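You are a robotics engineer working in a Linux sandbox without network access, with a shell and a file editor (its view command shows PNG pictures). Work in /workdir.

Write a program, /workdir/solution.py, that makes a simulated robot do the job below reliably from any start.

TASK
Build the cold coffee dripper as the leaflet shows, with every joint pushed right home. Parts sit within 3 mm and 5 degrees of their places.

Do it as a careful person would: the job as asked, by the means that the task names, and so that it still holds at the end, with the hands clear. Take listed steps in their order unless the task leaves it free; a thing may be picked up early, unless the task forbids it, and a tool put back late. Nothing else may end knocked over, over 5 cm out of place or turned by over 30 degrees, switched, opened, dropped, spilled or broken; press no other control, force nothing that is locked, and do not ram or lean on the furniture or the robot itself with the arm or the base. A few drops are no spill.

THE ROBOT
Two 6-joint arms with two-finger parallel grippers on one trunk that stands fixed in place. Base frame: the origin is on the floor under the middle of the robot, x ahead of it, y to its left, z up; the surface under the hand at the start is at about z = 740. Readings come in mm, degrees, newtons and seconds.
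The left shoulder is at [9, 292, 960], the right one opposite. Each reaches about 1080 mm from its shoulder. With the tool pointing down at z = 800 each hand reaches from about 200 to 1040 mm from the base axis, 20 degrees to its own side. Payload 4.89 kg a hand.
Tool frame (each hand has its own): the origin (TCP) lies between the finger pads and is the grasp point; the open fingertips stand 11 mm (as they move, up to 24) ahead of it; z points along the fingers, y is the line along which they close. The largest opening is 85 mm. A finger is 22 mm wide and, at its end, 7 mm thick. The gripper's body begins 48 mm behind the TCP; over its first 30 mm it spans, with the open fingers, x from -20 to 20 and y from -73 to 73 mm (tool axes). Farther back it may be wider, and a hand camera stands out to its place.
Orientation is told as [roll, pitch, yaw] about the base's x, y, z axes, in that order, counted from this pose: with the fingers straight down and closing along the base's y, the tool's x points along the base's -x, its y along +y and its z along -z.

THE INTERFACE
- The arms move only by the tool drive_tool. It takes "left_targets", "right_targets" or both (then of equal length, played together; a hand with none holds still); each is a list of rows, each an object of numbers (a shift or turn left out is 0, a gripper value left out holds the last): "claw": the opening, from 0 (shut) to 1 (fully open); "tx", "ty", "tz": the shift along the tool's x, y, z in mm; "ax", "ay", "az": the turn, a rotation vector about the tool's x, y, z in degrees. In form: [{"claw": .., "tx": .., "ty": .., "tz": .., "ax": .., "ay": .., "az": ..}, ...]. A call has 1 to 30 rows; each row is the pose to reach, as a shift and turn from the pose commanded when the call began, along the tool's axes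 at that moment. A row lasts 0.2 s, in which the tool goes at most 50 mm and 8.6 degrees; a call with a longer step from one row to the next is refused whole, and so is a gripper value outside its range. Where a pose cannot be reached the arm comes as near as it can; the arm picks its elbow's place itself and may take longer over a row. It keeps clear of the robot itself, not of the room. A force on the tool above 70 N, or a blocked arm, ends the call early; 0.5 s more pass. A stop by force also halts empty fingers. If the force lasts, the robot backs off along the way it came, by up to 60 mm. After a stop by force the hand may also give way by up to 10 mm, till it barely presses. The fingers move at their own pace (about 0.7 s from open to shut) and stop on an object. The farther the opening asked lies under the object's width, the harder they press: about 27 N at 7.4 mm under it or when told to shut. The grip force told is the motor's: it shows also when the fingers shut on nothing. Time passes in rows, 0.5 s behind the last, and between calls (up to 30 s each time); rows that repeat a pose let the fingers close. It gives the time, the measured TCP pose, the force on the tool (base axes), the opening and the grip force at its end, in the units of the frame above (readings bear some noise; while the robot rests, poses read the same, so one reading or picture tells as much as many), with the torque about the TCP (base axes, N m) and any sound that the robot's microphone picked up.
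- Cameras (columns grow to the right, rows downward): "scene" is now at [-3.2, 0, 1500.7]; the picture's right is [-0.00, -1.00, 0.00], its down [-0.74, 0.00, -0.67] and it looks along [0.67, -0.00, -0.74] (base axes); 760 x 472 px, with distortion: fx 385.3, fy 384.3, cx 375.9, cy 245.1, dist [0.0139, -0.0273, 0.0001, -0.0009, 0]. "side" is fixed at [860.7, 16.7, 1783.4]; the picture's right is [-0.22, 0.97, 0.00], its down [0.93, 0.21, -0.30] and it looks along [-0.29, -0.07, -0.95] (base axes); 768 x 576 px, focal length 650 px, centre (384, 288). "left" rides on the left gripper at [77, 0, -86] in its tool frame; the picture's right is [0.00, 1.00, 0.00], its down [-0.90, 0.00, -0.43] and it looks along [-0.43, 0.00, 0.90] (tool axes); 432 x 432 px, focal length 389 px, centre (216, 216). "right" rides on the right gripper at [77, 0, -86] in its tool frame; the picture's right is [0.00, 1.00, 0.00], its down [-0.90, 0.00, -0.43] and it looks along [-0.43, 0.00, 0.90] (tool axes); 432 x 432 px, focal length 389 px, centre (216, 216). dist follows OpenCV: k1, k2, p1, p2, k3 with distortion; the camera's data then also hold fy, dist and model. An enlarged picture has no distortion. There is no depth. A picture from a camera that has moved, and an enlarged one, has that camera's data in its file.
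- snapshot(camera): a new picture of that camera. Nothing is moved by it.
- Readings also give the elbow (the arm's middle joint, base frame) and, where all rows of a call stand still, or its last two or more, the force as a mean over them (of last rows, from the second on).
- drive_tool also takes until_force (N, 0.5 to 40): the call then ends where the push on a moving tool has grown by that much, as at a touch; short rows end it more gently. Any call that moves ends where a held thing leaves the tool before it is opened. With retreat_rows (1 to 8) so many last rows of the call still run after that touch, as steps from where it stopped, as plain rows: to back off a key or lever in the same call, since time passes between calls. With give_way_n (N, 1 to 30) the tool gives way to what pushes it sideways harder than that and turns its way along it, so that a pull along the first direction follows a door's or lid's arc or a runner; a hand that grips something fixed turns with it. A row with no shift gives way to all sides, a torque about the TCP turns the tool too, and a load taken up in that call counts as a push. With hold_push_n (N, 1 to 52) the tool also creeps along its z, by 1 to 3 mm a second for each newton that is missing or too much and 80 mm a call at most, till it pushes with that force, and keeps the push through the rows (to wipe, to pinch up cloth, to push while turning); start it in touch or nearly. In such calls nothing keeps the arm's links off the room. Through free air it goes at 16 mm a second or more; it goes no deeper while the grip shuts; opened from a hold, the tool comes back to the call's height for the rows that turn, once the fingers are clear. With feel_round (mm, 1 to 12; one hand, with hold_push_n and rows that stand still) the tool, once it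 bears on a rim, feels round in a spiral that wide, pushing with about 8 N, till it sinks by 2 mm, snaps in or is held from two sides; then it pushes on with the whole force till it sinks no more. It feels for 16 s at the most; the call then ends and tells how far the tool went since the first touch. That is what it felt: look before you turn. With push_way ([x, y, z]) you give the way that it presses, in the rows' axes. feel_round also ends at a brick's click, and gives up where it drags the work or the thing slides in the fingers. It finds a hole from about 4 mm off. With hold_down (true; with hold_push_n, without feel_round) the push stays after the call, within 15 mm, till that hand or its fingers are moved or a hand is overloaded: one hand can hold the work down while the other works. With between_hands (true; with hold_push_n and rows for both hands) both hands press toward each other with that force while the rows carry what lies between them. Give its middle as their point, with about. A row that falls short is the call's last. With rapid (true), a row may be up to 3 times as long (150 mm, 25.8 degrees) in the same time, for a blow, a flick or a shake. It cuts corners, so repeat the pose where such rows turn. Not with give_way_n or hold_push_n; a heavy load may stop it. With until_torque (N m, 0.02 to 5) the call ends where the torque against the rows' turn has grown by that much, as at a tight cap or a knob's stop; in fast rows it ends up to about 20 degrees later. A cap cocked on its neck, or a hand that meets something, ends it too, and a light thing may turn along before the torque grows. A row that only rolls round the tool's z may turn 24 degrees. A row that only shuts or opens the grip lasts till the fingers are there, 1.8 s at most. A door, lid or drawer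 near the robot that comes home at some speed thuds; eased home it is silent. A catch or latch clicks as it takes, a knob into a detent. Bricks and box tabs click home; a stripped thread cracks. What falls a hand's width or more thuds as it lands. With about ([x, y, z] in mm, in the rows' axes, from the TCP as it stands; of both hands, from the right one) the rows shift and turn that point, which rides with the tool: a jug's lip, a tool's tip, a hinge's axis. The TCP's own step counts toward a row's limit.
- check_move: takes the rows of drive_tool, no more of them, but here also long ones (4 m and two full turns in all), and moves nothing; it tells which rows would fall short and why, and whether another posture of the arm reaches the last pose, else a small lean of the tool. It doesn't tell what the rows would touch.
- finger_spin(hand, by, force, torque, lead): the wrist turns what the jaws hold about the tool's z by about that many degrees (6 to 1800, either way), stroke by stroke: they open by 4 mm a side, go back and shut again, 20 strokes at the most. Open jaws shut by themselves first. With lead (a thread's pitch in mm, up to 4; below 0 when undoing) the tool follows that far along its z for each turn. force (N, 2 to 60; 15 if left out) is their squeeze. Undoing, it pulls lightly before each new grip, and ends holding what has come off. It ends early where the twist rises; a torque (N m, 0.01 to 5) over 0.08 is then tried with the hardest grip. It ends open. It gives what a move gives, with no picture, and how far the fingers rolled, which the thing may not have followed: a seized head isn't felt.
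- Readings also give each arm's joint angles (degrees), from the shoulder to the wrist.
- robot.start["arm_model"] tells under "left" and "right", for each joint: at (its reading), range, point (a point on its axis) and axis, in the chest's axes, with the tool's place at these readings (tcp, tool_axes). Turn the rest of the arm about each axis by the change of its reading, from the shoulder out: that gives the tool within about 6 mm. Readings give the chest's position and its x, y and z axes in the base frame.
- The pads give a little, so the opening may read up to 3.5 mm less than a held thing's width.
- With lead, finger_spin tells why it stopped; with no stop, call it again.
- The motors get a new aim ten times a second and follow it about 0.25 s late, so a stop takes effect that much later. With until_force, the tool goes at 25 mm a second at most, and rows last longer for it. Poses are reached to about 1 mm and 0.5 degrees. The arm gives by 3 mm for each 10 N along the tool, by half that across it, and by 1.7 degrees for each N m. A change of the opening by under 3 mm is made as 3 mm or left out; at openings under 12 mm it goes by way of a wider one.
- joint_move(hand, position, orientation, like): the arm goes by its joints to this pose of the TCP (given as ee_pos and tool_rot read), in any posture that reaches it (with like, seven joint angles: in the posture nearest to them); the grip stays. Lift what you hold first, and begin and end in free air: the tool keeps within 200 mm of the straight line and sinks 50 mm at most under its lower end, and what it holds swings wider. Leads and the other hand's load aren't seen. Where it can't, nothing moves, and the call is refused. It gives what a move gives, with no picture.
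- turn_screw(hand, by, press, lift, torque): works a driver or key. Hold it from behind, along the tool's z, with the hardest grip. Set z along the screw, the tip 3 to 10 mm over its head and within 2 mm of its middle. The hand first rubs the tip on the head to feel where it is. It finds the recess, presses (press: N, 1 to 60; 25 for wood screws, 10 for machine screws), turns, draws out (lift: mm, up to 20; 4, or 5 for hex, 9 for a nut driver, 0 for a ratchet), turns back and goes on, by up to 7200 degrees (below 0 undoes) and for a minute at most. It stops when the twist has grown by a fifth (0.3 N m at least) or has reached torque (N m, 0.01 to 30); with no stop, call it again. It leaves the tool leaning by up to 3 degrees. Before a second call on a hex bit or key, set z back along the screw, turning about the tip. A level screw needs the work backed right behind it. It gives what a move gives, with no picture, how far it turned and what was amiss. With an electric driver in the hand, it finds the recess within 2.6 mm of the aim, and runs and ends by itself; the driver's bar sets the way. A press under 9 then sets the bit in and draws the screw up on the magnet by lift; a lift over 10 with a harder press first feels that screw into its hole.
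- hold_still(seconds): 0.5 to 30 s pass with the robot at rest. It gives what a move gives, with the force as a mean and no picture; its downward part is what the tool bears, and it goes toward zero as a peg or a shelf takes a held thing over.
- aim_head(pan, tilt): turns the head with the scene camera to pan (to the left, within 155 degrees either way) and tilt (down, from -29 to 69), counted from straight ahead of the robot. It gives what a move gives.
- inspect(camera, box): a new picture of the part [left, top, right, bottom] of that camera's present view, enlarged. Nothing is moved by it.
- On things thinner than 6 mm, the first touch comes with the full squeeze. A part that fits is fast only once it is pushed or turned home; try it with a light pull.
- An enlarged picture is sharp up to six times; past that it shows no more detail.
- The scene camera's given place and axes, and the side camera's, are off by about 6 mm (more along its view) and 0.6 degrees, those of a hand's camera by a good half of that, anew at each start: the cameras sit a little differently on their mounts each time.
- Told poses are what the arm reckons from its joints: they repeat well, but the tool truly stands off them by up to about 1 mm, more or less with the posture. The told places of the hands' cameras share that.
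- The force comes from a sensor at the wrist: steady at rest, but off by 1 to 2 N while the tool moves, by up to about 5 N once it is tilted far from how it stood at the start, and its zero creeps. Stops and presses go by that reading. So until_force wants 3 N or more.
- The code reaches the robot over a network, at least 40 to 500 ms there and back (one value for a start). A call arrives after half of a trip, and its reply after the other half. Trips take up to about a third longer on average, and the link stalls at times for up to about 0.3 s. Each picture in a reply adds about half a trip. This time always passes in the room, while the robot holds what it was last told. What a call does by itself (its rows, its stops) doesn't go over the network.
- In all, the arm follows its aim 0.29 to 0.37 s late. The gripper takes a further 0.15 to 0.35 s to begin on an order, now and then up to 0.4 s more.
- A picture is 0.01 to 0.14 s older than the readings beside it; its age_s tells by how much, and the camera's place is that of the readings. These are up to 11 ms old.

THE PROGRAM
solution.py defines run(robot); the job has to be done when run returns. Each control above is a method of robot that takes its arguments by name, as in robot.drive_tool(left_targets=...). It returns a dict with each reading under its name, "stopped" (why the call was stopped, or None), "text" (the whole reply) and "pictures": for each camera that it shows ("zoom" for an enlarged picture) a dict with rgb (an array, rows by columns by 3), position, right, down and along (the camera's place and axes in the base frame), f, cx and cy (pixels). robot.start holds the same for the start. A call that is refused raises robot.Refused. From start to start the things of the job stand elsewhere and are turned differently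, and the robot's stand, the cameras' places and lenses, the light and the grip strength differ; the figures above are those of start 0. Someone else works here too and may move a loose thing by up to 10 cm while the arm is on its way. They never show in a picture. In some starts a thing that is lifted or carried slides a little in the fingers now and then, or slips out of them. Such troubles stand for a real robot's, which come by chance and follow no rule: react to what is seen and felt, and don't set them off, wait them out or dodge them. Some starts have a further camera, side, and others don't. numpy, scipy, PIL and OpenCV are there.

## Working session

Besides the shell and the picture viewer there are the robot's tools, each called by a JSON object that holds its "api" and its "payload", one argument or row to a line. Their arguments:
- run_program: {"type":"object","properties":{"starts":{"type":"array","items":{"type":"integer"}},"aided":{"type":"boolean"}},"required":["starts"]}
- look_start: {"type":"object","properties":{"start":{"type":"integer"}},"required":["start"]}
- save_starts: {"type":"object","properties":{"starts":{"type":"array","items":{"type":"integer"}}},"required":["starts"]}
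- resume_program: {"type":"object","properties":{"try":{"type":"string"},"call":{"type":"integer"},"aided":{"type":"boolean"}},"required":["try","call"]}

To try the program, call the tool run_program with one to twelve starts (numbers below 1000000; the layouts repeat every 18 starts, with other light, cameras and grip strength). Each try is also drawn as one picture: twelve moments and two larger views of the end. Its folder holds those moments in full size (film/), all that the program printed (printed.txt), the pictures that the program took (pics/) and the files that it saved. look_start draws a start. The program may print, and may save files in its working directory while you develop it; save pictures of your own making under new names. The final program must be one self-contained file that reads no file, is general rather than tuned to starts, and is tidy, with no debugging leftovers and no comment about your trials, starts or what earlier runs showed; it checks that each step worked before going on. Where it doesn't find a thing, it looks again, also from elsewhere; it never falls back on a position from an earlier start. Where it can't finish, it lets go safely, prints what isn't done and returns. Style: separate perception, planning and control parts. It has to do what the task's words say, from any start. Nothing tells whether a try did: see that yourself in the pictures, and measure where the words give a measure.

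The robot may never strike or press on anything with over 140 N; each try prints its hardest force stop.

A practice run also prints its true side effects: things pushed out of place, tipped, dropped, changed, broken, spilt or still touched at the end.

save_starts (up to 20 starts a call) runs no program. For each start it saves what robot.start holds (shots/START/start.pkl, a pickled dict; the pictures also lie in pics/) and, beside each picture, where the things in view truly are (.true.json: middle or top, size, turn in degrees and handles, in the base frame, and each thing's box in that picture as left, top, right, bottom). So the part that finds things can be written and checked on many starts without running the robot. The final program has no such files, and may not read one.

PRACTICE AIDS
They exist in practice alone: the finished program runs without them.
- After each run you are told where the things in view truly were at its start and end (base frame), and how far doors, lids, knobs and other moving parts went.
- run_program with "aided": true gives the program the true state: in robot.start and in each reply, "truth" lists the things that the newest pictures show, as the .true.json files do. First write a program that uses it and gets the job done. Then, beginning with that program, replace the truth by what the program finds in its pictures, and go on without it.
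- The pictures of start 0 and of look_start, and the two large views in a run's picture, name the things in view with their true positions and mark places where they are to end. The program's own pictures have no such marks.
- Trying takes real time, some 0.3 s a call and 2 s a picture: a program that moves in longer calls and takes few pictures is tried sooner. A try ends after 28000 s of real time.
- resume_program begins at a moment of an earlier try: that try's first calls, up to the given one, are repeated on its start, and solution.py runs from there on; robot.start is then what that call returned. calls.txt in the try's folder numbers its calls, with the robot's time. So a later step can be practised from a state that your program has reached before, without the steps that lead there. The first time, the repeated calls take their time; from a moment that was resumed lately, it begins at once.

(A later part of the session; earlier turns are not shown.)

```bash
cd /workdir && wc -l src/*.py && cat src/a_geometry.py src/b_kit.py
```

```text
  270 src/a_geometry.py
  136 src/b_kit.py
  289 src/c_perception.py
  231 src/d_scene.py
  264 src/e_planning.py
  155 src/f_control.py
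  354 src/g_job.py
 1699 total
"""Build the cold coffee dripper of the leaflet with a two-armed robot.

The parts are found by laying their edges over the pictures of the head and hand cameras.
Each is gripped clear of its neighbours, measured again in the fingers, set into its seat
under force control, pressed home, and checked by sight before the next one is fetched.

Sections: geometry, the kit, perception, planning, control, the job.
Lengths are in mm, angles in degrees, forces in N. Poses are 4 x 4 matrices.
"""
from dataclasses import dataclass
from functools import cached_property
from itertools import product

import cv2
import numpy as np
from scipy.spatial.transform import Rotation


class Trouble(Exception):
    """A step did not go as planned."""


# ======================================================================================
# Geometry
# ======================================================================================

UP = np.array([0.0, 0.0, 1.0])


def pose(position=(0, 0, 0), rotation=np.eye(3)):
    matrix = np.eye(4)
    matrix[:3, :3] = rotation
    matrix[:3, 3] = position
    return matrix


def shift(x=0.0, y=0.0, z=0.0):
    return pose((x, y, z))


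def turn(x=0.0, y=0.0, z=0.0):
    """The pose of a rotation vector."""
    return pose(rotation=cv2.Rodrigues(np.radians(np.array([x, y, z], float)))[0])


def twist(six):
    """The pose of a shift and a rotation vector."""
    return shift(*six[:3]) @ turn(*six[3:])


def untwist(matrix):
    return np.r_[matrix[:3, 3], Rotation.from_matrix(matrix[:3, :3]).as_rotvec(degrees=True)]


def inverse(matrix):
    back = matrix[:3, :3].T
    return pose(-back @ matrix[:3, 3], back)


def apply(matrix, points):
    return np.asarray(points, float) @ matrix[:3, :3].T + matrix[:3, 3]


def unit(vectors):
    return vectors / np.maximum(np.linalg.norm(vectors, axis=-1, keepdims=True), 1e-9)


def angle_between(a, b):
    return np.degrees(np.arccos(np.clip(np.sum(unit(a) * unit(b), axis=-1), -1, 1)))


def grid(*axes):
    """All combinations of the given values, one to a row."""
    return np.stack(np.meshgrid(*axes, indexing="ij"), axis=-1).reshape(-1, len(axes)).astype(float)


def rectangle(half_x, half_y, z, y=0.0):
    corners = [(-half_x, y - half_y, z), (half_x, y - half_y, z),
               (half_x, y + half_y, z), (-half_x, y + half_y, z)]
    return list(zip(corners, corners[1:] + corners[:1]))


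def posts(half_x, half_y, low, high):
    return [((x, y, low), (x, y, high)) for x in (-half_x, half_x) for y in (-half_y, half_y)]


class Shape:
    """A rigid body whose origin lies in the middle of its foot, with z upward."""

    is_round = False

    def __init__(self, half_x, half_y, height, lines=(), circles=()):
        self.height = height
        self.half = np.array([half_x, half_y, height / 2])
        self.middle = np.array([0.0, 0.0, height / 2])
        self.radius = np.linalg.norm(self.half)
        self.lines, self.circles = list(lines), list(circles)
        self.hull = grid(np.linspace(-half_x, half_x, 7), np.linspace(-half_y, half_y, 9), (0, height))
        self._creases = {}

    def contains(self, points):
        """Which points lie in opaque material."""
        return (np.abs(points - self.middle) < self.half - 0.05).all(axis=-1)

    def distance(self, points):
        """How far the points lie outside the body; negative inside."""
        beyond = np.abs(points - self.middle) - self.half
        return np.linalg.norm(np.maximum(beyond, 0), axis=-1) + np.minimum(beyond.max(axis=-1), 0)

    def difference(self, a, b):
        """How far (mm) the body's outline at one pose lies from that at another."""
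        between = inverse(a) @ b
        turned = np.arccos(min(np.abs(np.diag(between)[:3]).min(), 1))
        return np.linalg.norm(apply(between, self.middle) - self.middle) + turned * self.radius

    def contours(self, eye):
        """The lines along which curved faces turn away from the eye."""
        return []

    def edges(self, eye, gap):
        """Points at about that gap along the edges that the eye can see, and their tangents."""
        if gap not in self._creases:
            self._creases[gap] = ([self._along_line(line, gap) for line in self.lines]
                                  + [self._along_circle(circle, gap) for circle in self.circles])
        runs = self._creases[gap] + [self._along_line(line, gap) for line in self.contours(eye)]
        points, tangents = (np.vstack(column) for column in zip(*runs))
        seen = ~self.hides(points, eye)
        return points[seen], tangents[seen]

    def hides(self, points, eye):
        """Which points the body hides from the eye."""
        rays = unit(eye - points) + 1e-9
        a, b = ((self.middle + side * self.half - points) / rays for side in (-1, 1))
        enter = np.maximum(np.minimum(a, b).max(axis=1), 0.4)
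        leave = np.maximum(a, b).min(axis=1)
        hidden = leave > enter
        steps = enter[hidden, None] + (leave - enter)[hidden, None] * np.linspace(0.05, 0.99, 24) ** 2
        hidden[hidden] = self.contains(points[hidden, None] + rays[hidden, None] * steps[..., None]).any(axis=1)
        return hidden

    @staticmethod
    def _along_line(line, gap):
        start, end = np.array(line, float)
        count = max(1, round(np.linalg.norm(end - start) / gap))
        share = (np.arange(count) + 1) / (count + 1)
        return start + share[:, None] * (end - start), np.tile(unit(end - start), (count, 1))

    @staticmethod
    def _along_circle(circle, gap):
        radius, z = circle
        angles = np.linspace(0, 2 * np.pi, max(8, round(2 * np.pi * radius / gap)), endpoint=False)
        cos, sin, zero = np.cos(angles), np.sin(angles), np.zeros_like(angles)
        return np.c_[radius * cos, radius * sin, zero + z], np.c_[-sin, cos, zero]


class Block(Shape):
    def __init__(self, half_x, half_y, height):
        super().__init__(half_x, half_y, height, rectangle(half_x, half_y, height)
                         + rectangle(half_x, half_y, 0) + posts(half_x, half_y, 0, height))


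class Plate(Block):
    """A block with a round hole (radius, depth) and pairs of slots (y, half x, half y, depth)."""

    def __init__(self, half_x, half_y, height, hole, slots):
        super().__init__(half_x, half_y, height)
        self.hole, self.slots = hole, slots
        self.circles = [(hole[0], height)]
        for y, slot_x, slot_y, _ in slots:
            self.lines += rectangle(slot_x, slot_y, height, y) + rectangle(slot_x, slot_y, height, -y)

    def contains(self, points):
        x, y, below = np.abs(points[..., 0]), np.abs(points[..., 1]), self.height - points[..., 2]
        hollow = (np.hypot(x, y) < self.hole[0] + 0.05) & (below < self.hole[1] + 0.05)
        for at, slot_x, slot_y, depth in self.slots:
            hollow |= (x < slot_x + 0.05) & (np.abs(y - at) < slot_y + 0.05) & (below < depth + 0.05)
        return super().contains(points) & ~hollow


class Upright(Shape):
    """A board, wide along x, with a chamfered tenon at either end."""

    HALF_THICK, TENON, CHAMFER = 5.0, 11.5, 1.5

    def __init__(self, half_width, half_tenon, height):
        thick, tenon, chamfer = self.HALF_THICK, self.TENON, self.CHAMFER
        lines = posts(half_width, thick, tenon, height - tenon)
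        for end, inward in ((0, 1), (height, -1)):
            neck, shoulder = end + inward * chamfer, end + inward * tenon
            lines += rectangle(half_tenon - chamfer, thick - chamfer, end)
            lines += rectangle(half_tenon, thick, neck) + posts(half_tenon, thick, neck, shoulder)
            for inner, outer in ((half_tenon, half_width), (-half_tenon, -half_width)):
                lines += [((outer, -thick, shoulder), (outer, thick, shoulder))]
                lines += [((inner, y, shoulder), (outer, y, shoulder)) for y in (-thick, thick)]
        super().__init__(half_width, thick, height, lines)
        self.half_tenon = half_tenon

    def contains(self, points):
        x, y = np.abs(points[..., 0]), np.abs(points[..., 1])
        from_end = self.half[2] - np.abs(points[..., 2] - self.half[2])
        cut = np.maximum(self.CHAMFER - from_end, 0) + 0.05
        in_tenon = (x < self.half_tenon - cut) & (y < self.HALF_THICK - cut)
        return super().contains(points) & (in_tenon | (from_end > self.TENON + 0.05))


class Turned(Shape):
    """A body of revolution with an outer profile of (radius, z) and a bore (radius, floor).

    Above the height `glass_from` it can be seen through.
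    """

    is_round = True

    def __init__(self, profile, circles, bore=(0, np.inf), glass_from=np.inf):
        self.profile, self.bore, self.glass_from = np.array(profile, float), bore, glass_from
        widest = self.profile[:, 0].max()
        super().__init__(widest, widest, self.profile[-1, 1], circles=circles)
        self.bands = [(a, b) for a, b in zip(self.profile, self.profile[1:]) if b[1] - a[1] > 2.5]
        self.hull = np.vstack([self._along_circle(corner, 8)[0] for corner in profile])

    def contains(self, points):
        r, z = np.hypot(points[..., 0], points[..., 1]), points[..., 2]
        outer = np.interp(z, self.profile[:, 1], self.profile[:, 0], left=0, right=0)
        hollow = (r < self.bore[0] + 0.1) & (z > self.bore[1])
        return (r < outer - 0.1) & (z < self.glass_from) & ~hollow

    def distance(self, points):
        r, z = np.hypot(points[..., 0], points[..., 1]), points[..., 2]
        nearest = np.inf
        for (r0, z0), (r1, z1) in self.bands:
            out, up = r - max(r0, r1), np.maximum(z0 - z, z - z1)
            nearest = np.minimum(nearest, np.hypot(np.maximum(out, 0), np.maximum(up, 0))
                                 + np.minimum(np.maximum(out, up), 0))
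        return nearest

    def difference(self, a, b):
        return np.linalg.norm(apply(a, self.middle) - apply(b, self.middle)) + (
            np.radians(angle_between(a[:3, 2], b[:3, 2])) * self.radius)

    def contours(self, eye):
        lines, bearing, reach = [], np.arctan2(eye[1], eye[0]), np.hypot(eye[0], eye[1]) + 1e-6
        for (r0, z0), (r1, z1) in self.bands:
            cosine = (r0 + (r1 - r0) / (z1 - z0) * (eye[2] - z0)) / reach
            if abs(cosine) < 0.75:
                for angle in bearing + np.arccos(cosine) * np.array([-1, 1]):
                    cos, sin = np.cos(angle), np.sin(angle)
                    lines.append(((r0 * cos, r0 * sin, z0), (r1 * cos, r1 * sin, z1)))
        return lines


@dataclass(eq=False)
class Body:
    """A shape at a pose; the pose is None while it is not known."""
    shape: Shape
    pose: np.ndarray = None

    @property
    def middle(self):
        return apply(self.pose, self.shape.middle)

    def surroundings(self, margin):
        """Points that lie by the margin outside the body."""
        return apply(self.pose, self.shape.hull + margin * unit(self.shape.hull - self.shape.middle))

    def distance(self, points):
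        return self.shape.distance(apply(inverse(self.pose), points))

    def hides(self, points, eye):
        into = inverse(self.pose)
        return self.shape.hides(apply(into, points), apply(into, eye))


# ======================================================================================
# The kit. The base's frame has x across it, away from the robot, and y along it.
# ======================================================================================

BASE = Plate(52, 88, 21.5, hole=(30, 6), slots=[(62, 20.4, 5.4, 14)])
WIDE_PLANK = Plate(29, 80, 12, hole=(21.6, 12), slots=[(62, 20.4, 5.4, 12), (42, 14.4, 5.4, 12)])
NARROW_PLANK = Plate(29, 60, 12, hole=(16.1, 12), slots=[(42, 14.4, 5.4, 12)])
TALL_UPRIGHT = Upright(27.8, 20, 111)
SHORT_UPRIGHT = Upright(21.8, 14, 99)
GRADUATION = 12  # the rings on the glass vessels lie this far apart
BEAKER = Turned([(27, 0), (29, 2), (29, 72)],
                [(29, 72), (26, 72), (29, 2), *((29.3, 18.5 + GRADUATION * i) for i in range(4))], glass_from=0)
CUP = Turned([(3, 0), (17.5, 8), (19.5, 8), (21, 10), (21, 20), (25.5, 20), (25.5, 65)],
             [(25.5, 65), (22.1, 65), (25.5, 20), (21, 10)], bore=(22.1, 23))
TANK = Turned([(2, 0), (4, 7), (14, 7), (15.5, 8.5), (15.5, 19), (27.5, 19), (29, 20.5), (29, 85)],
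              [(29, 85), (26, 85), (29, 20.5), (15.5, 19), (15.5, 8.5),
               *((29.3, 37.8 + GRADUATION * i) for i in range(4))], glass_from=19)
SPREADER = Turned([(20.4, 0), (21.6, 1.2), (21.6, 7), (25.5, 7), (25.5, 10), (7, 10), (7, 23), (6, 24)],
                  [(25.5, 10), (25.5, 7), (21.6, 1.2), (7, 10), (7, 23), (6, 24)])
LID = Turned([(24.3, 0), (25.5, 1.2), (25.5, 7), (29, 7), (29, 13), (9, 13), (9, 25), (7, 27)],
             [(29, 13), (29, 7), (25.5, 1.2), (9, 13), (9, 25), (7, 27)])

# The tilts in which a round part may come to rest when it does not stand upright.
RESTING_TILTS = {BEAKER: (10, 20, 82, 90, 98), CUP: (10, 20, 56, 66, 78, 90, 100, 180),
                 TANK: (10, 20, 62, 72, 82, 90, 98, 180),
                 SPREADER: (11, 22, 33, 145, 160, 180), LID: (11, 22, 33, 145, 160, 180)}

TABLE_Z = 740.0
TABLE = Block(600, 900, 30)
BOARD = Block(160, 390, 10)
HOLDER = Block(32, 14, 12.3)
CUP_RING = Turned([(26.7, 0), (26.7, 22)], [(26.7, 22), (21.7, 22)], bore=(21.7, 0))
TANK_RING = Turned([(21.2, 0), (21.2, 22)], [(21.2, 22), (16.2, 22)], bore=(16.2, 0))

# The parts board's layout, in its own frame.
BASE_ON_BOARD = shift(-30, 0, 10)
HOLDERS = {TALL_UPRIGHT: [shift(-60, y, 10) for y in (250, 320)],
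           SHORT_UPRIGHT: [shift(-60, y, 10) for y in (-250, -320)]}
FIXTURES = ([(CUP_RING, shift(70, 260, 10)), (TANK_RING, shift(70, -260, 10))]
            + [(HOLDER, place) for places in HOLDERS.values() for place in places])

# The leaflet is a card that leans back; its frames of pictures make it easy to find.
LEAFLET = Shape(4, 210, 300, [((-4, y, 7), (-4, y, 269.6)) for y in (-201, -100.5, 0, 100.5, 201)]
                + [((-4, -201, z), (-4, 201, z)) for z in (7, 94.6, 182, 269.6)]
                + [((-4, -210, z), (-4, 210, z)) for z in (0, 300)]
                + [((-4, y, 0), (-4, y, 300)) for y in (-210, 210)])
LEAFLET_LEAN = turn(y=30) @ shift(4)


@dataclass(eq=False)
class Part(Body):
    """A piece of the dripper.

    seat: its final pose in the base's frame. entry: how deep its joint is.
    rests_on: the names of the parts that take it.
    press_at: where along y the shut fingers press on its top, in turn.
    mouth: how deep they go into a vessel before their knuckles bear on its rim.
    """
    name: str = ""
    seat: np.ndarray = None
    entry: float = 0.0
    rests_on: tuple = ()
    press_at: tuple = (0,)
    mouth: float = 0.0
    mounted: bool = False


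def new_kit():
    """The parts by name, in the order of the leaflet."""
    tall, short = ("right tall upright", "left tall upright"), ("left short upright", "right short upright")
    rows = [
        ("base", BASE, shift()),
        ("beaker", BEAKER, shift(z=16), 6, ("base",), (0,), 45),
        (tall[0], TALL_UPRIGHT, shift(0, -62, 10.5), 11.5, ("base",)),
        (tall[1], TALL_UPRIGHT, shift(0, 62, 10.5), 11.5, ("base",)),
        ("wide plank", WIDE_PLANK, shift(z=110), 11.5, tall, (-62, 62, -62)),
        ("filter cup", CUP, shift(z=102), 12, ("wide plank",), (0,), 41),
        ("spreader", SPREADER, shift(z=160), 7, ("filter cup",)),
        (short[0], SHORT_UPRIGHT, shift(0, 42, 110.5), 11.5, ("wide plank",)),
        (short[1], SHORT_UPRIGHT, shift(0, -42, 110.5), 11.5, ("wide plank",)),
        ("narrow plank", NARROW_PLANK, shift(z=198), 11.5, short, (-42, 42, -42)),
        ("tank", TANK, shift(z=191), 12, ("narrow plank",), (0,), 45),
        ("lid", LID, shift(z=269), 7, ("tank",)),
    ]
    return {name: Part(shape, None, name, *rest) for name, shape, *rest in rows}


# The gripper, in the tool's frame.
FULL_OPENING, FINGER_WIDTH = 85.0, 22.0
POINTING_DOWN = turn(y=180)
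HAND_CAMERA = shift(77, 0, -86) @ turn(y=-25.5) @ turn(z=90)


def fingertip(opening):
    """How far the fingertips stand ahead of the TCP."""
    return np.sqrt(57.5 ** 2 - (opening / 2 - 5.5) ** 2) - 33


@dataclass(frozen=True)
class Hold:
    """How a shape is gripped: across `width`, at `height`, with the fingertips `depth` beyond that.

    The tool leans from the shape's axis by `lean`, about the line along which it closes.
    """
    width: float
    height: float
    depth: float
    lean: float


def holds(width, height, depth, *leans):
    """Holds at these leans to either side; a leaning finger's corner is what reaches `depth`."""
    return [Hold(width, height, depth - FINGER_WIDTH / 2 * np.sin(np.radians(lean)), side * lean)
            for lean in leans for side in ((1, -1) if lean % 180 else (1,))]


def upright_holds(shape):
    """By its edges: from above while it stands, else aslant with the fingers clear of the ground."""
    width, height = 2 * shape.half[0], shape.height
    return (holds(width, height - 23, 14, 0, 15, 30) + holds(width, 0.6 * height, 2, 45)
            + holds(width, 0.6 * height, 7.5, 60))


SLANTS, STEEP = (0, 15, 30, 45, 60), (0, 12)
HOLDS = {BEAKER: holds(58, 58, 20, *SLANTS), CUP: holds(51, 50, 20, *SLANTS), TANK: holds(58, 70, 20, *SLANTS),
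         TALL_UPRIGHT: upright_holds(TALL_UPRIGHT), SHORT_UPRIGHT: upright_holds(SHORT_UPRIGHT),
         WIDE_PLANK: holds(58, 6, 4, *STEEP), NARROW_PLANK: holds(58, 6, 4, *STEEP),
         SPREADER: holds(14, 17, 5.5, *STEEP), LID: holds(18, 20, 5.5, *STEEP)}

# Further holds, which serve to lay a part down in a better way.
TURNING_HOLDS = {BEAKER: holds(58, 36, 20, 90, 135), CUP: holds(51, 40, 20, 90, 135), TANK: holds(58, 50, 20, 90, 135),
                 TALL_UPRIGHT: holds(55.6, 55, 15, 90), SHORT_UPRIGHT: holds(43.6, 50, 15, 90),
                 WIDE_PLANK: [], NARROW_PLANK: [],
                 SPREADER: holds(51, 8.5, 10, 45, 75, 90, 105, 120), LID: holds(58, 10, 10, 45, 75, 90, 105, 120)}
```

```bash
cd /workdir && cat src/c_perception.py
```

```text
# ======================================================================================
# Perception
# ======================================================================================

DIRECTIONS = 8
FIXED = 1e-4  # the spread of an unknown that is not to change


class View:
    """A picture with its pinhole camera. A hand's picture also knows the tool's pose."""

    def __init__(self, picture, camera, tool=None, opening=None):
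        self.rgb, self.camera, self.tool = picture["rgb"], camera, tool
        self.focal = picture["f"]
        self.centre = np.array([picture["cx"], picture["cy"]]) - 0.5
        self.size = np.array(self.rgb.shape[1::-1])
        self.image = cv2.GaussianBlur(np.sqrt(self.rgb.astype(np.float32) + 8), (0, 0), 0.8)
        self.grain = float(np.median(np.linalg.norm(np.diff(self.image[::3], axis=1), axis=2)))
        self.blind = np.ones(self.rgb.shape[:2], np.uint8)
        self.blind[4:-4, 4:-4] = 0
        if tool is not None:
            for corners in self._finger_boxes(opening):
                self.cover(self.blind, apply(tool, corners))

    @staticmethod
    def _finger_boxes(opening):
        inner, tip = opening / 2, fingertip(opening)
        for side in (-1, 1):
            yield grid((-12, 12), side * (inner + np.array([-1, 8.5])), (tip - 39, tip + 1.5))
            yield grid((-9, 9), side * (inner + np.array([5, 18])), (tip - 39, tip - 5))
            yield np.vstack([grid((-20, 20), side * (inner + np.array([0, 31])), (tip - 52, tip - 39)),
                             grid((-20, 20), (side * 8, side * 72), (-65,))])

    @property
    def eye(self):
        return self.camera[:3, 3]

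    def pixels(self, points):
        """The picture's (column, row) of points in the camera's frame."""
        return points[..., :2] / np.maximum(points[..., 2:], 1) * self.focal + self.centre

    def project(self, points):
        return self.pixels(apply(inverse(self.camera), points))

    def cover(self, mask, points, margin=2):
        """Mark in the mask where the convex hull of the points shows."""
        outline = cv2.convexHull(np.clip(self.project(points), -2e4, 2e4).round().astype(np.int32))
        cv2.fillConvexPoly(mask, outline, 1)
        cv2.polylines(mask, [outline], True, 1, 2 * margin)

    def cover_body(self, mask, body):
        """Mark in the mask where the body shows; of the board, only its edges."""
        lines = body.shape.lines if body.shape is BOARD else [body.shape.hull]
        for points in (apply(body.pose, line) for line in lines):
            if apply(inverse(self.camera), points)[:, 2].min() > 20:
                self.cover(mask, points, margin=round(1 + 1.5 * self.scale_at(points.mean(axis=0))))

    def scale_at(self, point):
        """Pixels to the mm."""
        return self.focal / max(apply(inverse(self.camera), point)[2], 100)

    def frames(self, points):
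        """Which points lie within the picture's frame."""
        pixels = self.project(points)
        return ((pixels > 0) & (pixels < self.size)).all(axis=-1)

    @cached_property
    def edge_layers(self):
        """For each direction across an edge, how clearly each pixel shows one, from 0 to 1."""
        rows, columns = np.mgrid[-5:6, -5:6]
        slopes, rises = [], []
        for angle in np.arange(DIRECTIONS) * np.pi / DIRECTIONS:
            across = columns * np.cos(angle) + rows * np.sin(angle)
            along = rows * np.cos(angle) - columns * np.sin(angle)
            kernel = across * np.exp(-0.5 * (across / 0.7) ** 2 - 0.5 * (along / 2.2) ** 2)
            slope = np.linalg.norm(cv2.filter2D(self.image, -1, kernel / np.sum(kernel * across)), axis=2)
            slopes.append(slope)
            rises.append(slope - cv2.erode(slope, ((np.abs(along) < 0.6) & (np.abs(across) < 3.6)).astype(np.uint8)))
        slopes, rises = np.array(slopes), np.maximum(np.array(rises) - (self.grain + 0.015), 0)
        return (slopes > 0.85 * slopes.max(axis=0)) * rises / (rises + 0.05 + self.grain)

    def shows(self, pixels):
        column, row = np.clip(pixels.round(), 0, self.size - 1).astype(int).T
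        return self.blind[row, column] == 0

    def crossings(self, pixels, normals, reach):
        """Offsets (px) and weights of the sharp edges that cross each normal within reach."""
        offsets = np.arange(-round(reach) - 4, round(reach) + 4.1, 0.5)
        along = normals[:, ::-1] * (-1, 1)
        profiles = 0
        for step in (-3, -1.5, 0, 1.5, 3):
            at = ((pixels + step * along)[:, None] + normals[:, None] * offsets[:, None]).astype(np.float32)
            profiles += cv2.remap(self.image, at, None, cv2.INTER_LINEAR, borderMode=cv2.BORDER_REPLICATE) / 5
        slope = np.linalg.norm(profiles[:, 2:] - profiles[:, :-2], axis=2)
        window = np.ones((1, 13), np.uint8)
        highest, lowest = cv2.dilate(slope, window)[:, 1:-1], cv2.erode(slope, window)[:, 1:-1]
        before, here, after = slope[:, :-2], slope[:, 1:-1], slope[:, 2:]
        rise = np.maximum(here - lowest - (1.5 * self.grain + 0.015), 0)
        peaks = (here >= before) & (here > after) & (here > 0.3 * highest)
        exact = offsets[2:-2] + 0.25 * (before - after) / np.minimum(before - 2 * here + after, -1e-6)
        return exact, peaks * rise / (rise + 0.08 + self.grain)


def project_edges(view, placed, points, tangents):
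    """Pixels and unit normals of edge points; `placed` is their frame's pose before the camera."""
    pixels = view.pixels(apply(placed, points))
    along = unit(view.pixels(apply(placed, points + 0.1 * tangents)) - pixels)
    return pixels, along[:, ::-1] * (1, -1)


def unhidden(points, eye, others):
    """Which points none of the other bodies hides from the eye."""
    seen = np.ones(len(points), bool)
    if len(points):
        middle = points.mean(axis=0)
        spread = np.linalg.norm(points - middle, axis=1).max()
        for body in others:
            off_sight = np.linalg.norm(np.cross(body.middle - eye, unit(middle - eye)))
            if off_sight < spread + body.shape.radius:
                seen &= ~body.hides(points, eye)
    return seen


class Sighting:
    """A shape in one view. `placing` gives its pose before the camera for a vector of unknowns."""

    def __init__(self, shape, view, placing, others=()):
        self.shape, self.view, self.placing, self.others = shape, view, placing, others

    def match(self, unknowns, reach):
        """Collect the picture's edges within reach (mm) of the shape's; False if few are in sight."""
        view, placed = self.view, self.placing(unknowns)
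        self.scale = view.focal / max(apply(placed, self.shape.middle)[2], 50)
        gap = 2.5 if self.shape.radius < 150 else 10
        points, tangents = self.shape.edges(inverse(placed)[:3, 3], gap)
        pixels, normals = project_edges(view, placed, points, tangents)
        keep = view.shows(pixels) & unhidden(apply(view.camera @ placed, points), view.eye, self.others)
        self.points, self.pixels, self.normals = points[keep], pixels[keep], normals[keep]
        if keep.sum() < 12:
            return False
        self.offsets, self.weights = view.crossings(self.pixels, self.normals, reach * self.scale)
        self.matched_at = unknowns.copy()
        self.slopes = np.array([self.moved(unknowns + 0.01 * axis) / 0.01 for axis in np.eye(len(unknowns))]).T
        return True

    def moved(self, unknowns):
        """How far (px) each edge point lies along its normal from where it was matched."""
        pixels = self.view.pixels(apply(self.placing(unknowns), self.points))
        return np.sum((pixels - self.pixels) * self.normals, axis=1)

    def pull(self, unknowns, blur):
        """The normal equations that draw the edge points to the edges within about blur (mm)."""
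        width = max(blur * self.scale, 0.7)
        misses = self.offsets - (self.slopes @ (unknowns - self.matched_at))[:, None]
        kernel = self.weights * np.exp(-0.5 * (misses / width) ** 2)
        total = kernel.sum(axis=1)
        weighted = self.slopes.T * (total / (total + 0.3) / (3 * width) ** 2)
        return weighted @ self.slopes, weighted @ ((kernel * misses).sum(axis=1) / (total + 1e-9))

    def hits(self, unknowns):
        """For each edge point, how well the picture bears it out, from 0 to 1."""
        near = np.abs(self.offsets - self.moved(unknowns)[:, None]) < max(0.5 * self.scale, 1.0)
        return np.minimum((self.weights * near).max(axis=1) * 2, 1)


def adjust(sightings, spread, reach):
    """The unknowns, expected within `spread` of zero, that lay the shapes' edges on the pictures'.

    Also gives the hits of each sighting that is in sight.
    """
    unknowns, stiffness = np.zeros(len(spread)), np.diag(1 / np.square(spread))
    for stage in (reach, reach / 2, 1.0):
        active = [sighting for sighting in sightings if sighting.match(unknowns, stage * 1.3)]
        for blur in np.geomspace(stage * 0.6, stage * 0.25, 7):
            pulls = [sighting.pull(unknowns, blur) for sighting in active]
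            unknowns = unknowns + np.linalg.solve(stiffness + sum(p[0] for p in pulls),
                                                  sum(p[1] for p in pulls) - stiffness @ unknowns)
    return unknowns, [sighting.hits(unknowns) for sighting in active]


@dataclass
class Fit:
    """A measured pose, the move from the guess to it, and the share of edges that are borne out."""
    pose: np.ndarray
    move: np.ndarray
    support: float


def support_of(hits):
    return float(sum(h.sum() for h in hits) / (sum(len(h) for h in hits) + 10))


def fit(bodies, views, spread, others=(), reach=3.0, frame=None):
    """Refine the first body's pose; the rest move along with it.

    They may shift and turn by about `spread` in `frame`, else about the first one's middle.
    """
    frame = shift(*bodies[0].middle) if frame is None else frame

    def placing(view, body):
        outer, inner = inverse(view.camera) @ frame, inverse(frame) @ body.pose
        return lambda unknowns: outer @ twist(unknowns) @ inner

    sightings = [Sighting(body.shape, view, placing(view, body), [o for o in (*others, *bodies) if o is not body])
                 for view in views for body in bodies]
    unknowns, hits = adjust(sightings, spread, reach)
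    move = frame @ twist(unknowns) @ inverse(frame)
    return Fit(move @ bodies[0].pose, move, support_of(hits))


def calibrate_hand(views, base_pose, mount):
    """The camera's pose on the tool, and the base's Fit, from views of the base out of several poses."""
    def placing(view):
        outer = inverse(view.tool) @ base_pose
        return lambda x: inverse(mount @ twist(x[4:])) @ outer @ twist([*x[:3], 0, 0, x[3]])

    sightings = [Sighting(BASE, view, placing(view)) for view in views]
    unknowns, hits = adjust(sightings, (10, 10, 3, 2, 5, 5, 5, 0.5, 0.5, 0.5), reach=6.0)
    measured = base_pose @ twist([*unknowns[:3], 0, 0, unknowns[3]])
    return mount @ twist(unknowns[4:]), Fit(measured, measured @ inverse(base_pose), support_of(hits))


class EdgeMap:
    """For each pixel and direction, whether a view shows an edge near it that no known body explains."""

    def __init__(self, view, tolerance, known):
        self.view = view
        covered = view.blind.copy()
        for body in known:
            view.cover_body(covered, body)
        radius = max(1, round(tolerance))
        disc = cv2.getStructuringElement(cv2.MORPH_ELLIPSE, (2 * radius + 1,) * 2)
        self.open = 1 - covered
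        near = np.array([cv2.GaussianBlur(cv2.dilate(layer * self.open, disc), (0, 0), radius / 2)
                         for layer in view.edge_layers])
        self.near = (near - 0.4 * np.roll(near, DIRECTIONS // 2, axis=0)) * self.open

    def cells(self, points):
        """The (rows, columns) at which points in the camera's frame show."""
        column, row = np.moveaxis(np.clip(self.view.pixels(points) + 0.5, 0, self.view.size - 1).astype(int), -1, 0)
        return row, column

    def clutter(self, places, radius):
        """The mean edge strength within radius (px) of each place, and how much of that is in sight."""
        cells, box = self.cells(apply(inverse(self.view.camera), places)), (2 * round(radius) + 1,) * 2
        return [cv2.blur(layer, box, borderType=cv2.BORDER_CONSTANT)[cells]
                for layer in (self.near.max(axis=0), self.open.astype(np.float32))]

    def score(self, shape, start, shifts):
        """For each shift of the start pose, the edges' summed strength and how many are in sight."""
        into = inverse(self.view.camera)
        placed = into @ shift(*shifts.mean(axis=0)) @ start
        points, tangents = shape.edges(inverse(placed)[:3, 3], 6 if shape.radius < 150 else 20)
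        normals = project_edges(self.view, placed, points, tangents)[1]
        layers = np.round(np.arctan2(normals[:, 1], normals[:, 0]) / np.pi * DIRECTIONS).astype(int) % DIRECTIONS
        row, column = self.cells(apply(into @ start, points).astype(np.float32)
                                 + (shifts @ into[:3, :3].T).astype(np.float32)[:, None])
        return self.near[layers, row, column].sum(axis=1), self.open[row, column].sum(axis=1)


def edge_maps(views, near, tolerance, known=()):
    """The views' EdgeMaps with a tolerance in mm, as it shows at the point `near`."""
    return [EdgeMap(view, tolerance * view.scale_at(near), known) for view in views]


def likely_poses(shape, trials, maps, count, apart):
    """The poses that match best and differ by `apart` (mm). A trial is a pose and shifts of it."""
    matches = []
    for start, shifts in trials:
        sums = [edge_map.score(shape, start, shifts) for edge_map in maps
                if edge_map.view.frames(apply(start, shape.middle) + shifts).any()]
        if sums:
            strength, in_sight = np.sum(sums, axis=0)
            scores = strength / (in_sight + 25)
            matches += [(scores[i], shift(*shifts[i]) @ start) for i in np.argsort(-scores)[:3]]
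    chosen = []
    for _, match in sorted(matches, key=lambda scored: -scored[0]):
        if all(shape.difference(match, other) > apart for other in chosen):
            chosen.append(match)
            if len(chosen) == count:
                break
    return chosen


def best_fit(shape, guesses, views, spread, others=(), frame=None):
    fits = [fit([Body(shape, guess)], views, spread, others, frame=frame) for guess in guesses]
    return max(fits, key=lambda found: found.support, default=Fit(None, None, 0.0))
```

```bash
cd /workdir && cat src/d_scene.py
```

```text
def set_down(shape, attitudes, places, ground):
    """Trials with the shape's middle over each place, resting on the ground in each attitude."""
    tiles = np.unique(places // 120, axis=0, return_inverse=True)[1].ravel()
    for attitude in attitudes:
        start = attitude @ shift(*-shape.middle)
        hull = apply(start, shape.hull)
        low = hull[hull[:, 2] < hull[:, 2].min() + 23]
        shifts = np.c_[places, (ground(places[:, None] + low[:, :2]) - low[:, 2]).max(axis=1)]
        for tile in np.unique(tiles):
            yield start, shifts[tiles == tile]


def leaning(shape, tilts):
    """Attitudes of a round shape with its axis tilted by these angles toward all sides."""
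    return [turn(z=azimuth) @ turn(y=tilt) for tilt in tilts
            for azimuth in np.linspace(0, 360, 1 + int(0.7 * shape.radius * np.sin(np.radians(tilt))), endpoint=False)]


def usual_attitudes(shape):
    if shape.is_round:
        return [np.eye(4)]
    lying = turn(x=90) if isinstance(shape, Upright) else np.eye(4)
    return [turn(z=yaw) @ lying for yaw in range(0, 180, 5)]


def all_attitudes(shape):
    if shape.is_round:
        return leaning(shape, (0, *RESTING_TILTS[shape]))
    tips = [turn(y=tilt) for tilt in (-18, -9, 0, 9, 18)] + [turn(x=tilt) for tilt in (-7, 7)]
    lying = usual_attitudes(shape)[0]
    poises = [tip @ lying for tip in tips] + ([np.eye(4), turn(y=90)] if isinstance(shape, Upright) else [])
    return [turn(z=yaw) @ poise for yaw in range(0, 180, 6) for poise in poises]


class Scene:
    """What is known of the things on the table."""

    def __init__(self):
        self.parts = new_kit()
        self.base = self.parts["base"]
        self.base.mounted = True
        self.table = Body(TABLE, shift(600, 0, TABLE_Z - TABLE.height))
        self.board, self.leaflet, self.fixtures = Body(BOARD), Body(LEAFLET), []

    def lay_out(self, board_pose):
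        """Place the board with its fixtures, and expect the uprights in their holders."""
        self.board.pose = board_pose
        self.table.pose[2, 3] = board_pose[2, 3] - TABLE.height
        self.fixtures = [Body(shape, board_pose @ place) for shape, place in FIXTURES]
        for shape, places in HOLDERS.items():
            for part, place in zip((part for part in self.loose if part.shape is shape), places):
                part.pose = board_pose @ place @ shift(z=1.5)

    def put_base(self, base_pose):
        """Place the base, and expect the board round it."""
        self.base.pose = base_pose
        self.lay_out(base_pose @ inverse(BASE_ON_BOARD))

    @property
    def tower(self):
        return [part for part in self.parts.values() if part.mounted]

    @property
    def loose(self):
        return [part for part in self.parts.values() if not part.mounted]

    def move_tower(self, move):
        for part in self.tower:
            part.pose = move @ part.pose

    def carriers(self, part):
        return [self.parts[name] for name in part.rests_on]

    def seat_of(self, part):
        """Where the part belongs, going by how the tops of its carriers stand."""
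        offsets = [apply(carrier.pose - self.base.pose @ carrier.seat, (0, 0, carrier.shape.height))
                   for carrier in self.carriers(part)]
        return shift(*np.mean(offsets, axis=0)) @ self.base.pose @ part.seat

    def misfit(self, part):
        """How far a part stands beside its seat and above it, and by what angle it is turned."""
        off = untwist(inverse(self.seat_of(part)) @ part.pose)
        angle = angle_between(part.pose[:3, 2], UP) if part.shape.is_round else np.linalg.norm(off[3:])
        return np.hypot(*off[:2]), off[2], angle

    def things(self, but=None):
        """The known bodies that stand on the ground."""
        bodies = [*self.parts.values(), *self.fixtures, self.leaflet]
        return [body for body in bodies if body.pose is not None and body is not but]

    def grounds(self):
        return [body for body in (self.table, self.board) if body.pose is not None]

    def bodies(self, but=None):
        return self.things(but) + self.grounds()

    def ground(self, places):
        """The height of the base, the board or the table at places (x, y)."""
        heights = np.full(places.shape[:-1], self.board.pose[2, 3])
        for body in (self.board, self.base):
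            over = (np.abs((places - body.pose[:2, 3]) @ body.pose[:2, :2]) < body.shape.half[:2]).all(axis=-1)
            heights[over] = body.pose[2, 3] + body.shape.height
        return heights

    def resting(self, shape, attitude, place):
        """The pose of a shape that rests in that attitude with its middle over the place."""
        start, shifts = next(set_down(shape, [attitude], place[None], self.ground))
        return shift(*shifts[0]) @ start

    def settled(self, shape, measured):
        """A measured pose, raised if it would reach a little into the ground."""
        hull = apply(measured, shape.hull)
        depths = self.ground(hull[:, :2]) - hull[:, 2]
        return shift(z=depths[depths < 2].max(initial=0)) @ measured

    def free_places(self, part):
        """The roomiest place (x, y) on either half of the board."""
        places = self.places_round(self.board.middle, 105, 330)[::3]
        points = np.c_[places, self.ground(places)]
        room = np.min([body.distance(points) for body in self.things(but=part)]
                      + [self.base.distance(points) - 50], axis=0)
        left = places[:, 1] > self.board.middle[1]
        return [places[half][np.argmax(room[half])] for half in (left, ~left)]

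    def zones(self, scale):
        """The corners of patches that together cover the board and its surroundings."""
        return [apply(self.board.pose, grid((x - 130, x + 130), (y - 180, y + 180), (0, 70)) * (scale, scale, 1))
                for x, y in ((-115, 340), (115, 340), (115, 0), (-115, 0), (-115, -340), (115, -340))]

    def find_base(self, views, places, yaws):
        height = TABLE_Z + BOARD.height
        trials = set_down(BASE, [turn(z=yaw) for yaw in yaws], places, lambda at: np.full(at.shape[:-1], height))
        maps = edge_maps(views, (*places.mean(axis=0), height), 4)
        return best_fit(BASE, likely_poses(BASE, trials, maps, 4, 8), views, (8, 8, 4, FIXED, FIXED, 3))

    def find_board(self, views):
        """The board's Fit with its fixtures, wherever on it the base has been put."""
        shifts = grid(np.arange(-120, 121, 4), np.arange(-120, 121, 4), (0,))
        trials = [(shift(*self.board.pose[:3, 3]) @ turn(z=yaw), shifts) for yaw in np.arange(-12, 12.1, 0.75)]
        guesses = likely_poses(BOARD, trials, edge_maps(views, self.board.middle, 4), 4, 10)
        fits = [fit([Body(BOARD, guess), *(Body(shape, guess @ place) for shape, place in FIXTURES)], views,
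                    (5, 5, FIXED, FIXED, FIXED, 1), reach=5) for guess in (self.board.pose, *guesses)]
        return max(fits, key=lambda found: found.support)

    def find_leaflet(self, views):
        frame = self.board.pose
        shifts = grid(np.arange(160, 330, 6), np.arange(-220, 220, 6), (0,)) @ frame[:3, :3].T
        trials = [(frame @ turn(z=yaw) @ LEAFLET_LEAN, shifts) for yaw in range(-24, 25, 2)]
        maps = edge_maps(views, apply(frame, (300, 0, 130)), 6)
        return best_fit(LEAFLET, likely_poses(LEAFLET, trials, maps, 4, 10), views, (8, 8, 2, 0.5, 1, 2))

    def places_round(self, middle, half_x, half_y):
        """A fine grid of places (x, y), along the board's axes."""
        offsets = grid(np.arange(-half_x, half_x + 1, 4), np.arange(-half_y, half_y + 1, 4))
        return middle[:2] + offsets @ self.board.pose[:2, :2].T

    def busy_places(self, maps, places, others, count):
        """So many of the free places round which the views show the most unexplained edges."""
        points = np.c_[places, self.ground(places) + 25]
        clutter, in_sight = np.sum([edge_map.clutter(points, 25 * edge_map.view.scale_at(points.mean(axis=0)))
                                    * edge_map.view.frames(points)[None] for edge_map in maps], axis=0)
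        free = np.min([body.distance(points) for body in others], axis=0) > 5
        return places[np.argsort(-free.astype(float) * clutter / (in_sight + 0.5))[:count]]

    def search(self, part, views, places, attitudes, count):
        """The best Fit of a part that rests over one of the places in one of the attitudes."""
        others = self.things(but=part)
        maps = edge_maps(views, (*places.mean(axis=0), TABLE_Z + 30), 3, others + [self.board])
        trials = set_down(part.shape, attitudes, self.busy_places(maps, places, others, count), self.ground)
        return best_fit(part.shape, likely_poses(part.shape, trials, maps, 10, 4), views, (4, 4, 2, 6, 6, 6), others)

    def find(self, views, places):
        """Bring the loose parts' poses up to date; those that the views do not show get none."""
        def overlap(part, found, other):
            return other.distance(apply(found.pose, part.shape.middle)) < 8

        for part in self.loose:
            if part.pose is not None:
                found = fit([part], views, (3, 3, 2, 3, 3, 3), self.things(but=part))
                note("find", "check", part, found)  #DBG
                part.pose = found.pose if found.support > 0.55 else None
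        for attitudes, count, enough in ((usual_attitudes, 5000, 0.65), (all_attitudes, 1500, 0.45)):
            fits, sought = {}, [part for part in self.loose if part.pose is None]
            while sought:
                fits.update({part: self.search(part, views, places, attitudes(part.shape), count)
                             for part in sought if part not in fits})
                best = max(sought, key=lambda part: fits[part].support)
                note("find", attitudes.__name__, best, fits[best])  #DBG
                if fits[best].support < enough:
                    break
                best.pose = fits[best].pose
                sought.remove(best)
                fits = {part: found for part, found in fits.items()
                        if found.support > 0 and not overlap(part, found, best)}

    def refine(self, part, views):
        """The best Fit of a part that is within a centimetre of where it is thought to be."""
        shape, others, about, spread = part.shape, self.things(but=part), shift(*part.middle), (3, 3, 2, 4, 4, 4)
        turns = [np.zeros(3), *(angle * axis for angle in (-5, 5) for axis in np.eye(3))]
        shifts = grid(np.arange(-10, 11, 2), np.arange(-10, 11, 2), (-6, -3, 0, 3, 6))
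        trials = [(about @ turn(*angles) @ inverse(about) @ part.pose, shifts) for angles in turns]
        guesses = likely_poses(shape, trials, edge_maps(views, part.middle, 1.5), 5, 2)
        found = best_fit(shape, [part.pose, *guesses], views, spread, others)
        if shape in (BEAKER, TANK):
            found = best_fit(shape, [found.pose @ shift(z=GRADUATION * i) for i in (0, -1, 1)], views, spread, others)
        return found

    def refine_held(self, held, view):
        """The Fit of a held Body, which may have slid or swung between the finger pads."""
        tool = view.tool
        shifts = grid(np.arange(-20, 21, 2), (0,), np.arange(-12, 41, 2)) @ tool[:3, :3].T
        trials = [(tool @ turn(y=angle) @ inverse(tool) @ held.pose, shifts) for angle in range(-30, 31, 3)]
        guesses = likely_poses(held.shape, trials, edge_maps([view], held.middle, 1.5), 8, 2)
        slid = best_fit(held.shape, [held.pose, *guesses], [view], (2, 0.4, 1, 0.4, 2, 0.4), frame=tool)
        fast = fit([held], [view], (0.3, 0.3, 0.15, 0.2, 0.3, 0.2), reach=2, frame=tool)
        note("slide", slid, fast)  #DBG
        return slid if slid.support > fast.support + 0.04 else fast

    def align_tower(self, part, views, others=()):
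        """Move the tower to where the views show the parts that take this one; gives their support."""
        bodies = self.carriers(part)
        if bodies[0].shape is TANK:
            bodies += self.carriers(bodies[0])
        slack = (1.5, 1.5, 1.0 if len(views) > 1 else 0.2, FIXED, FIXED, FIXED if bodies[0].shape.is_round else 0.3)
        found = fit(bodies, views, slack, [*(body for body in self.tower if body not in bodies), *others])
        note("align", part, found)  #DBG
        if found.support > 0.4:
            self.move_tower(found.move)
        return found.support
```

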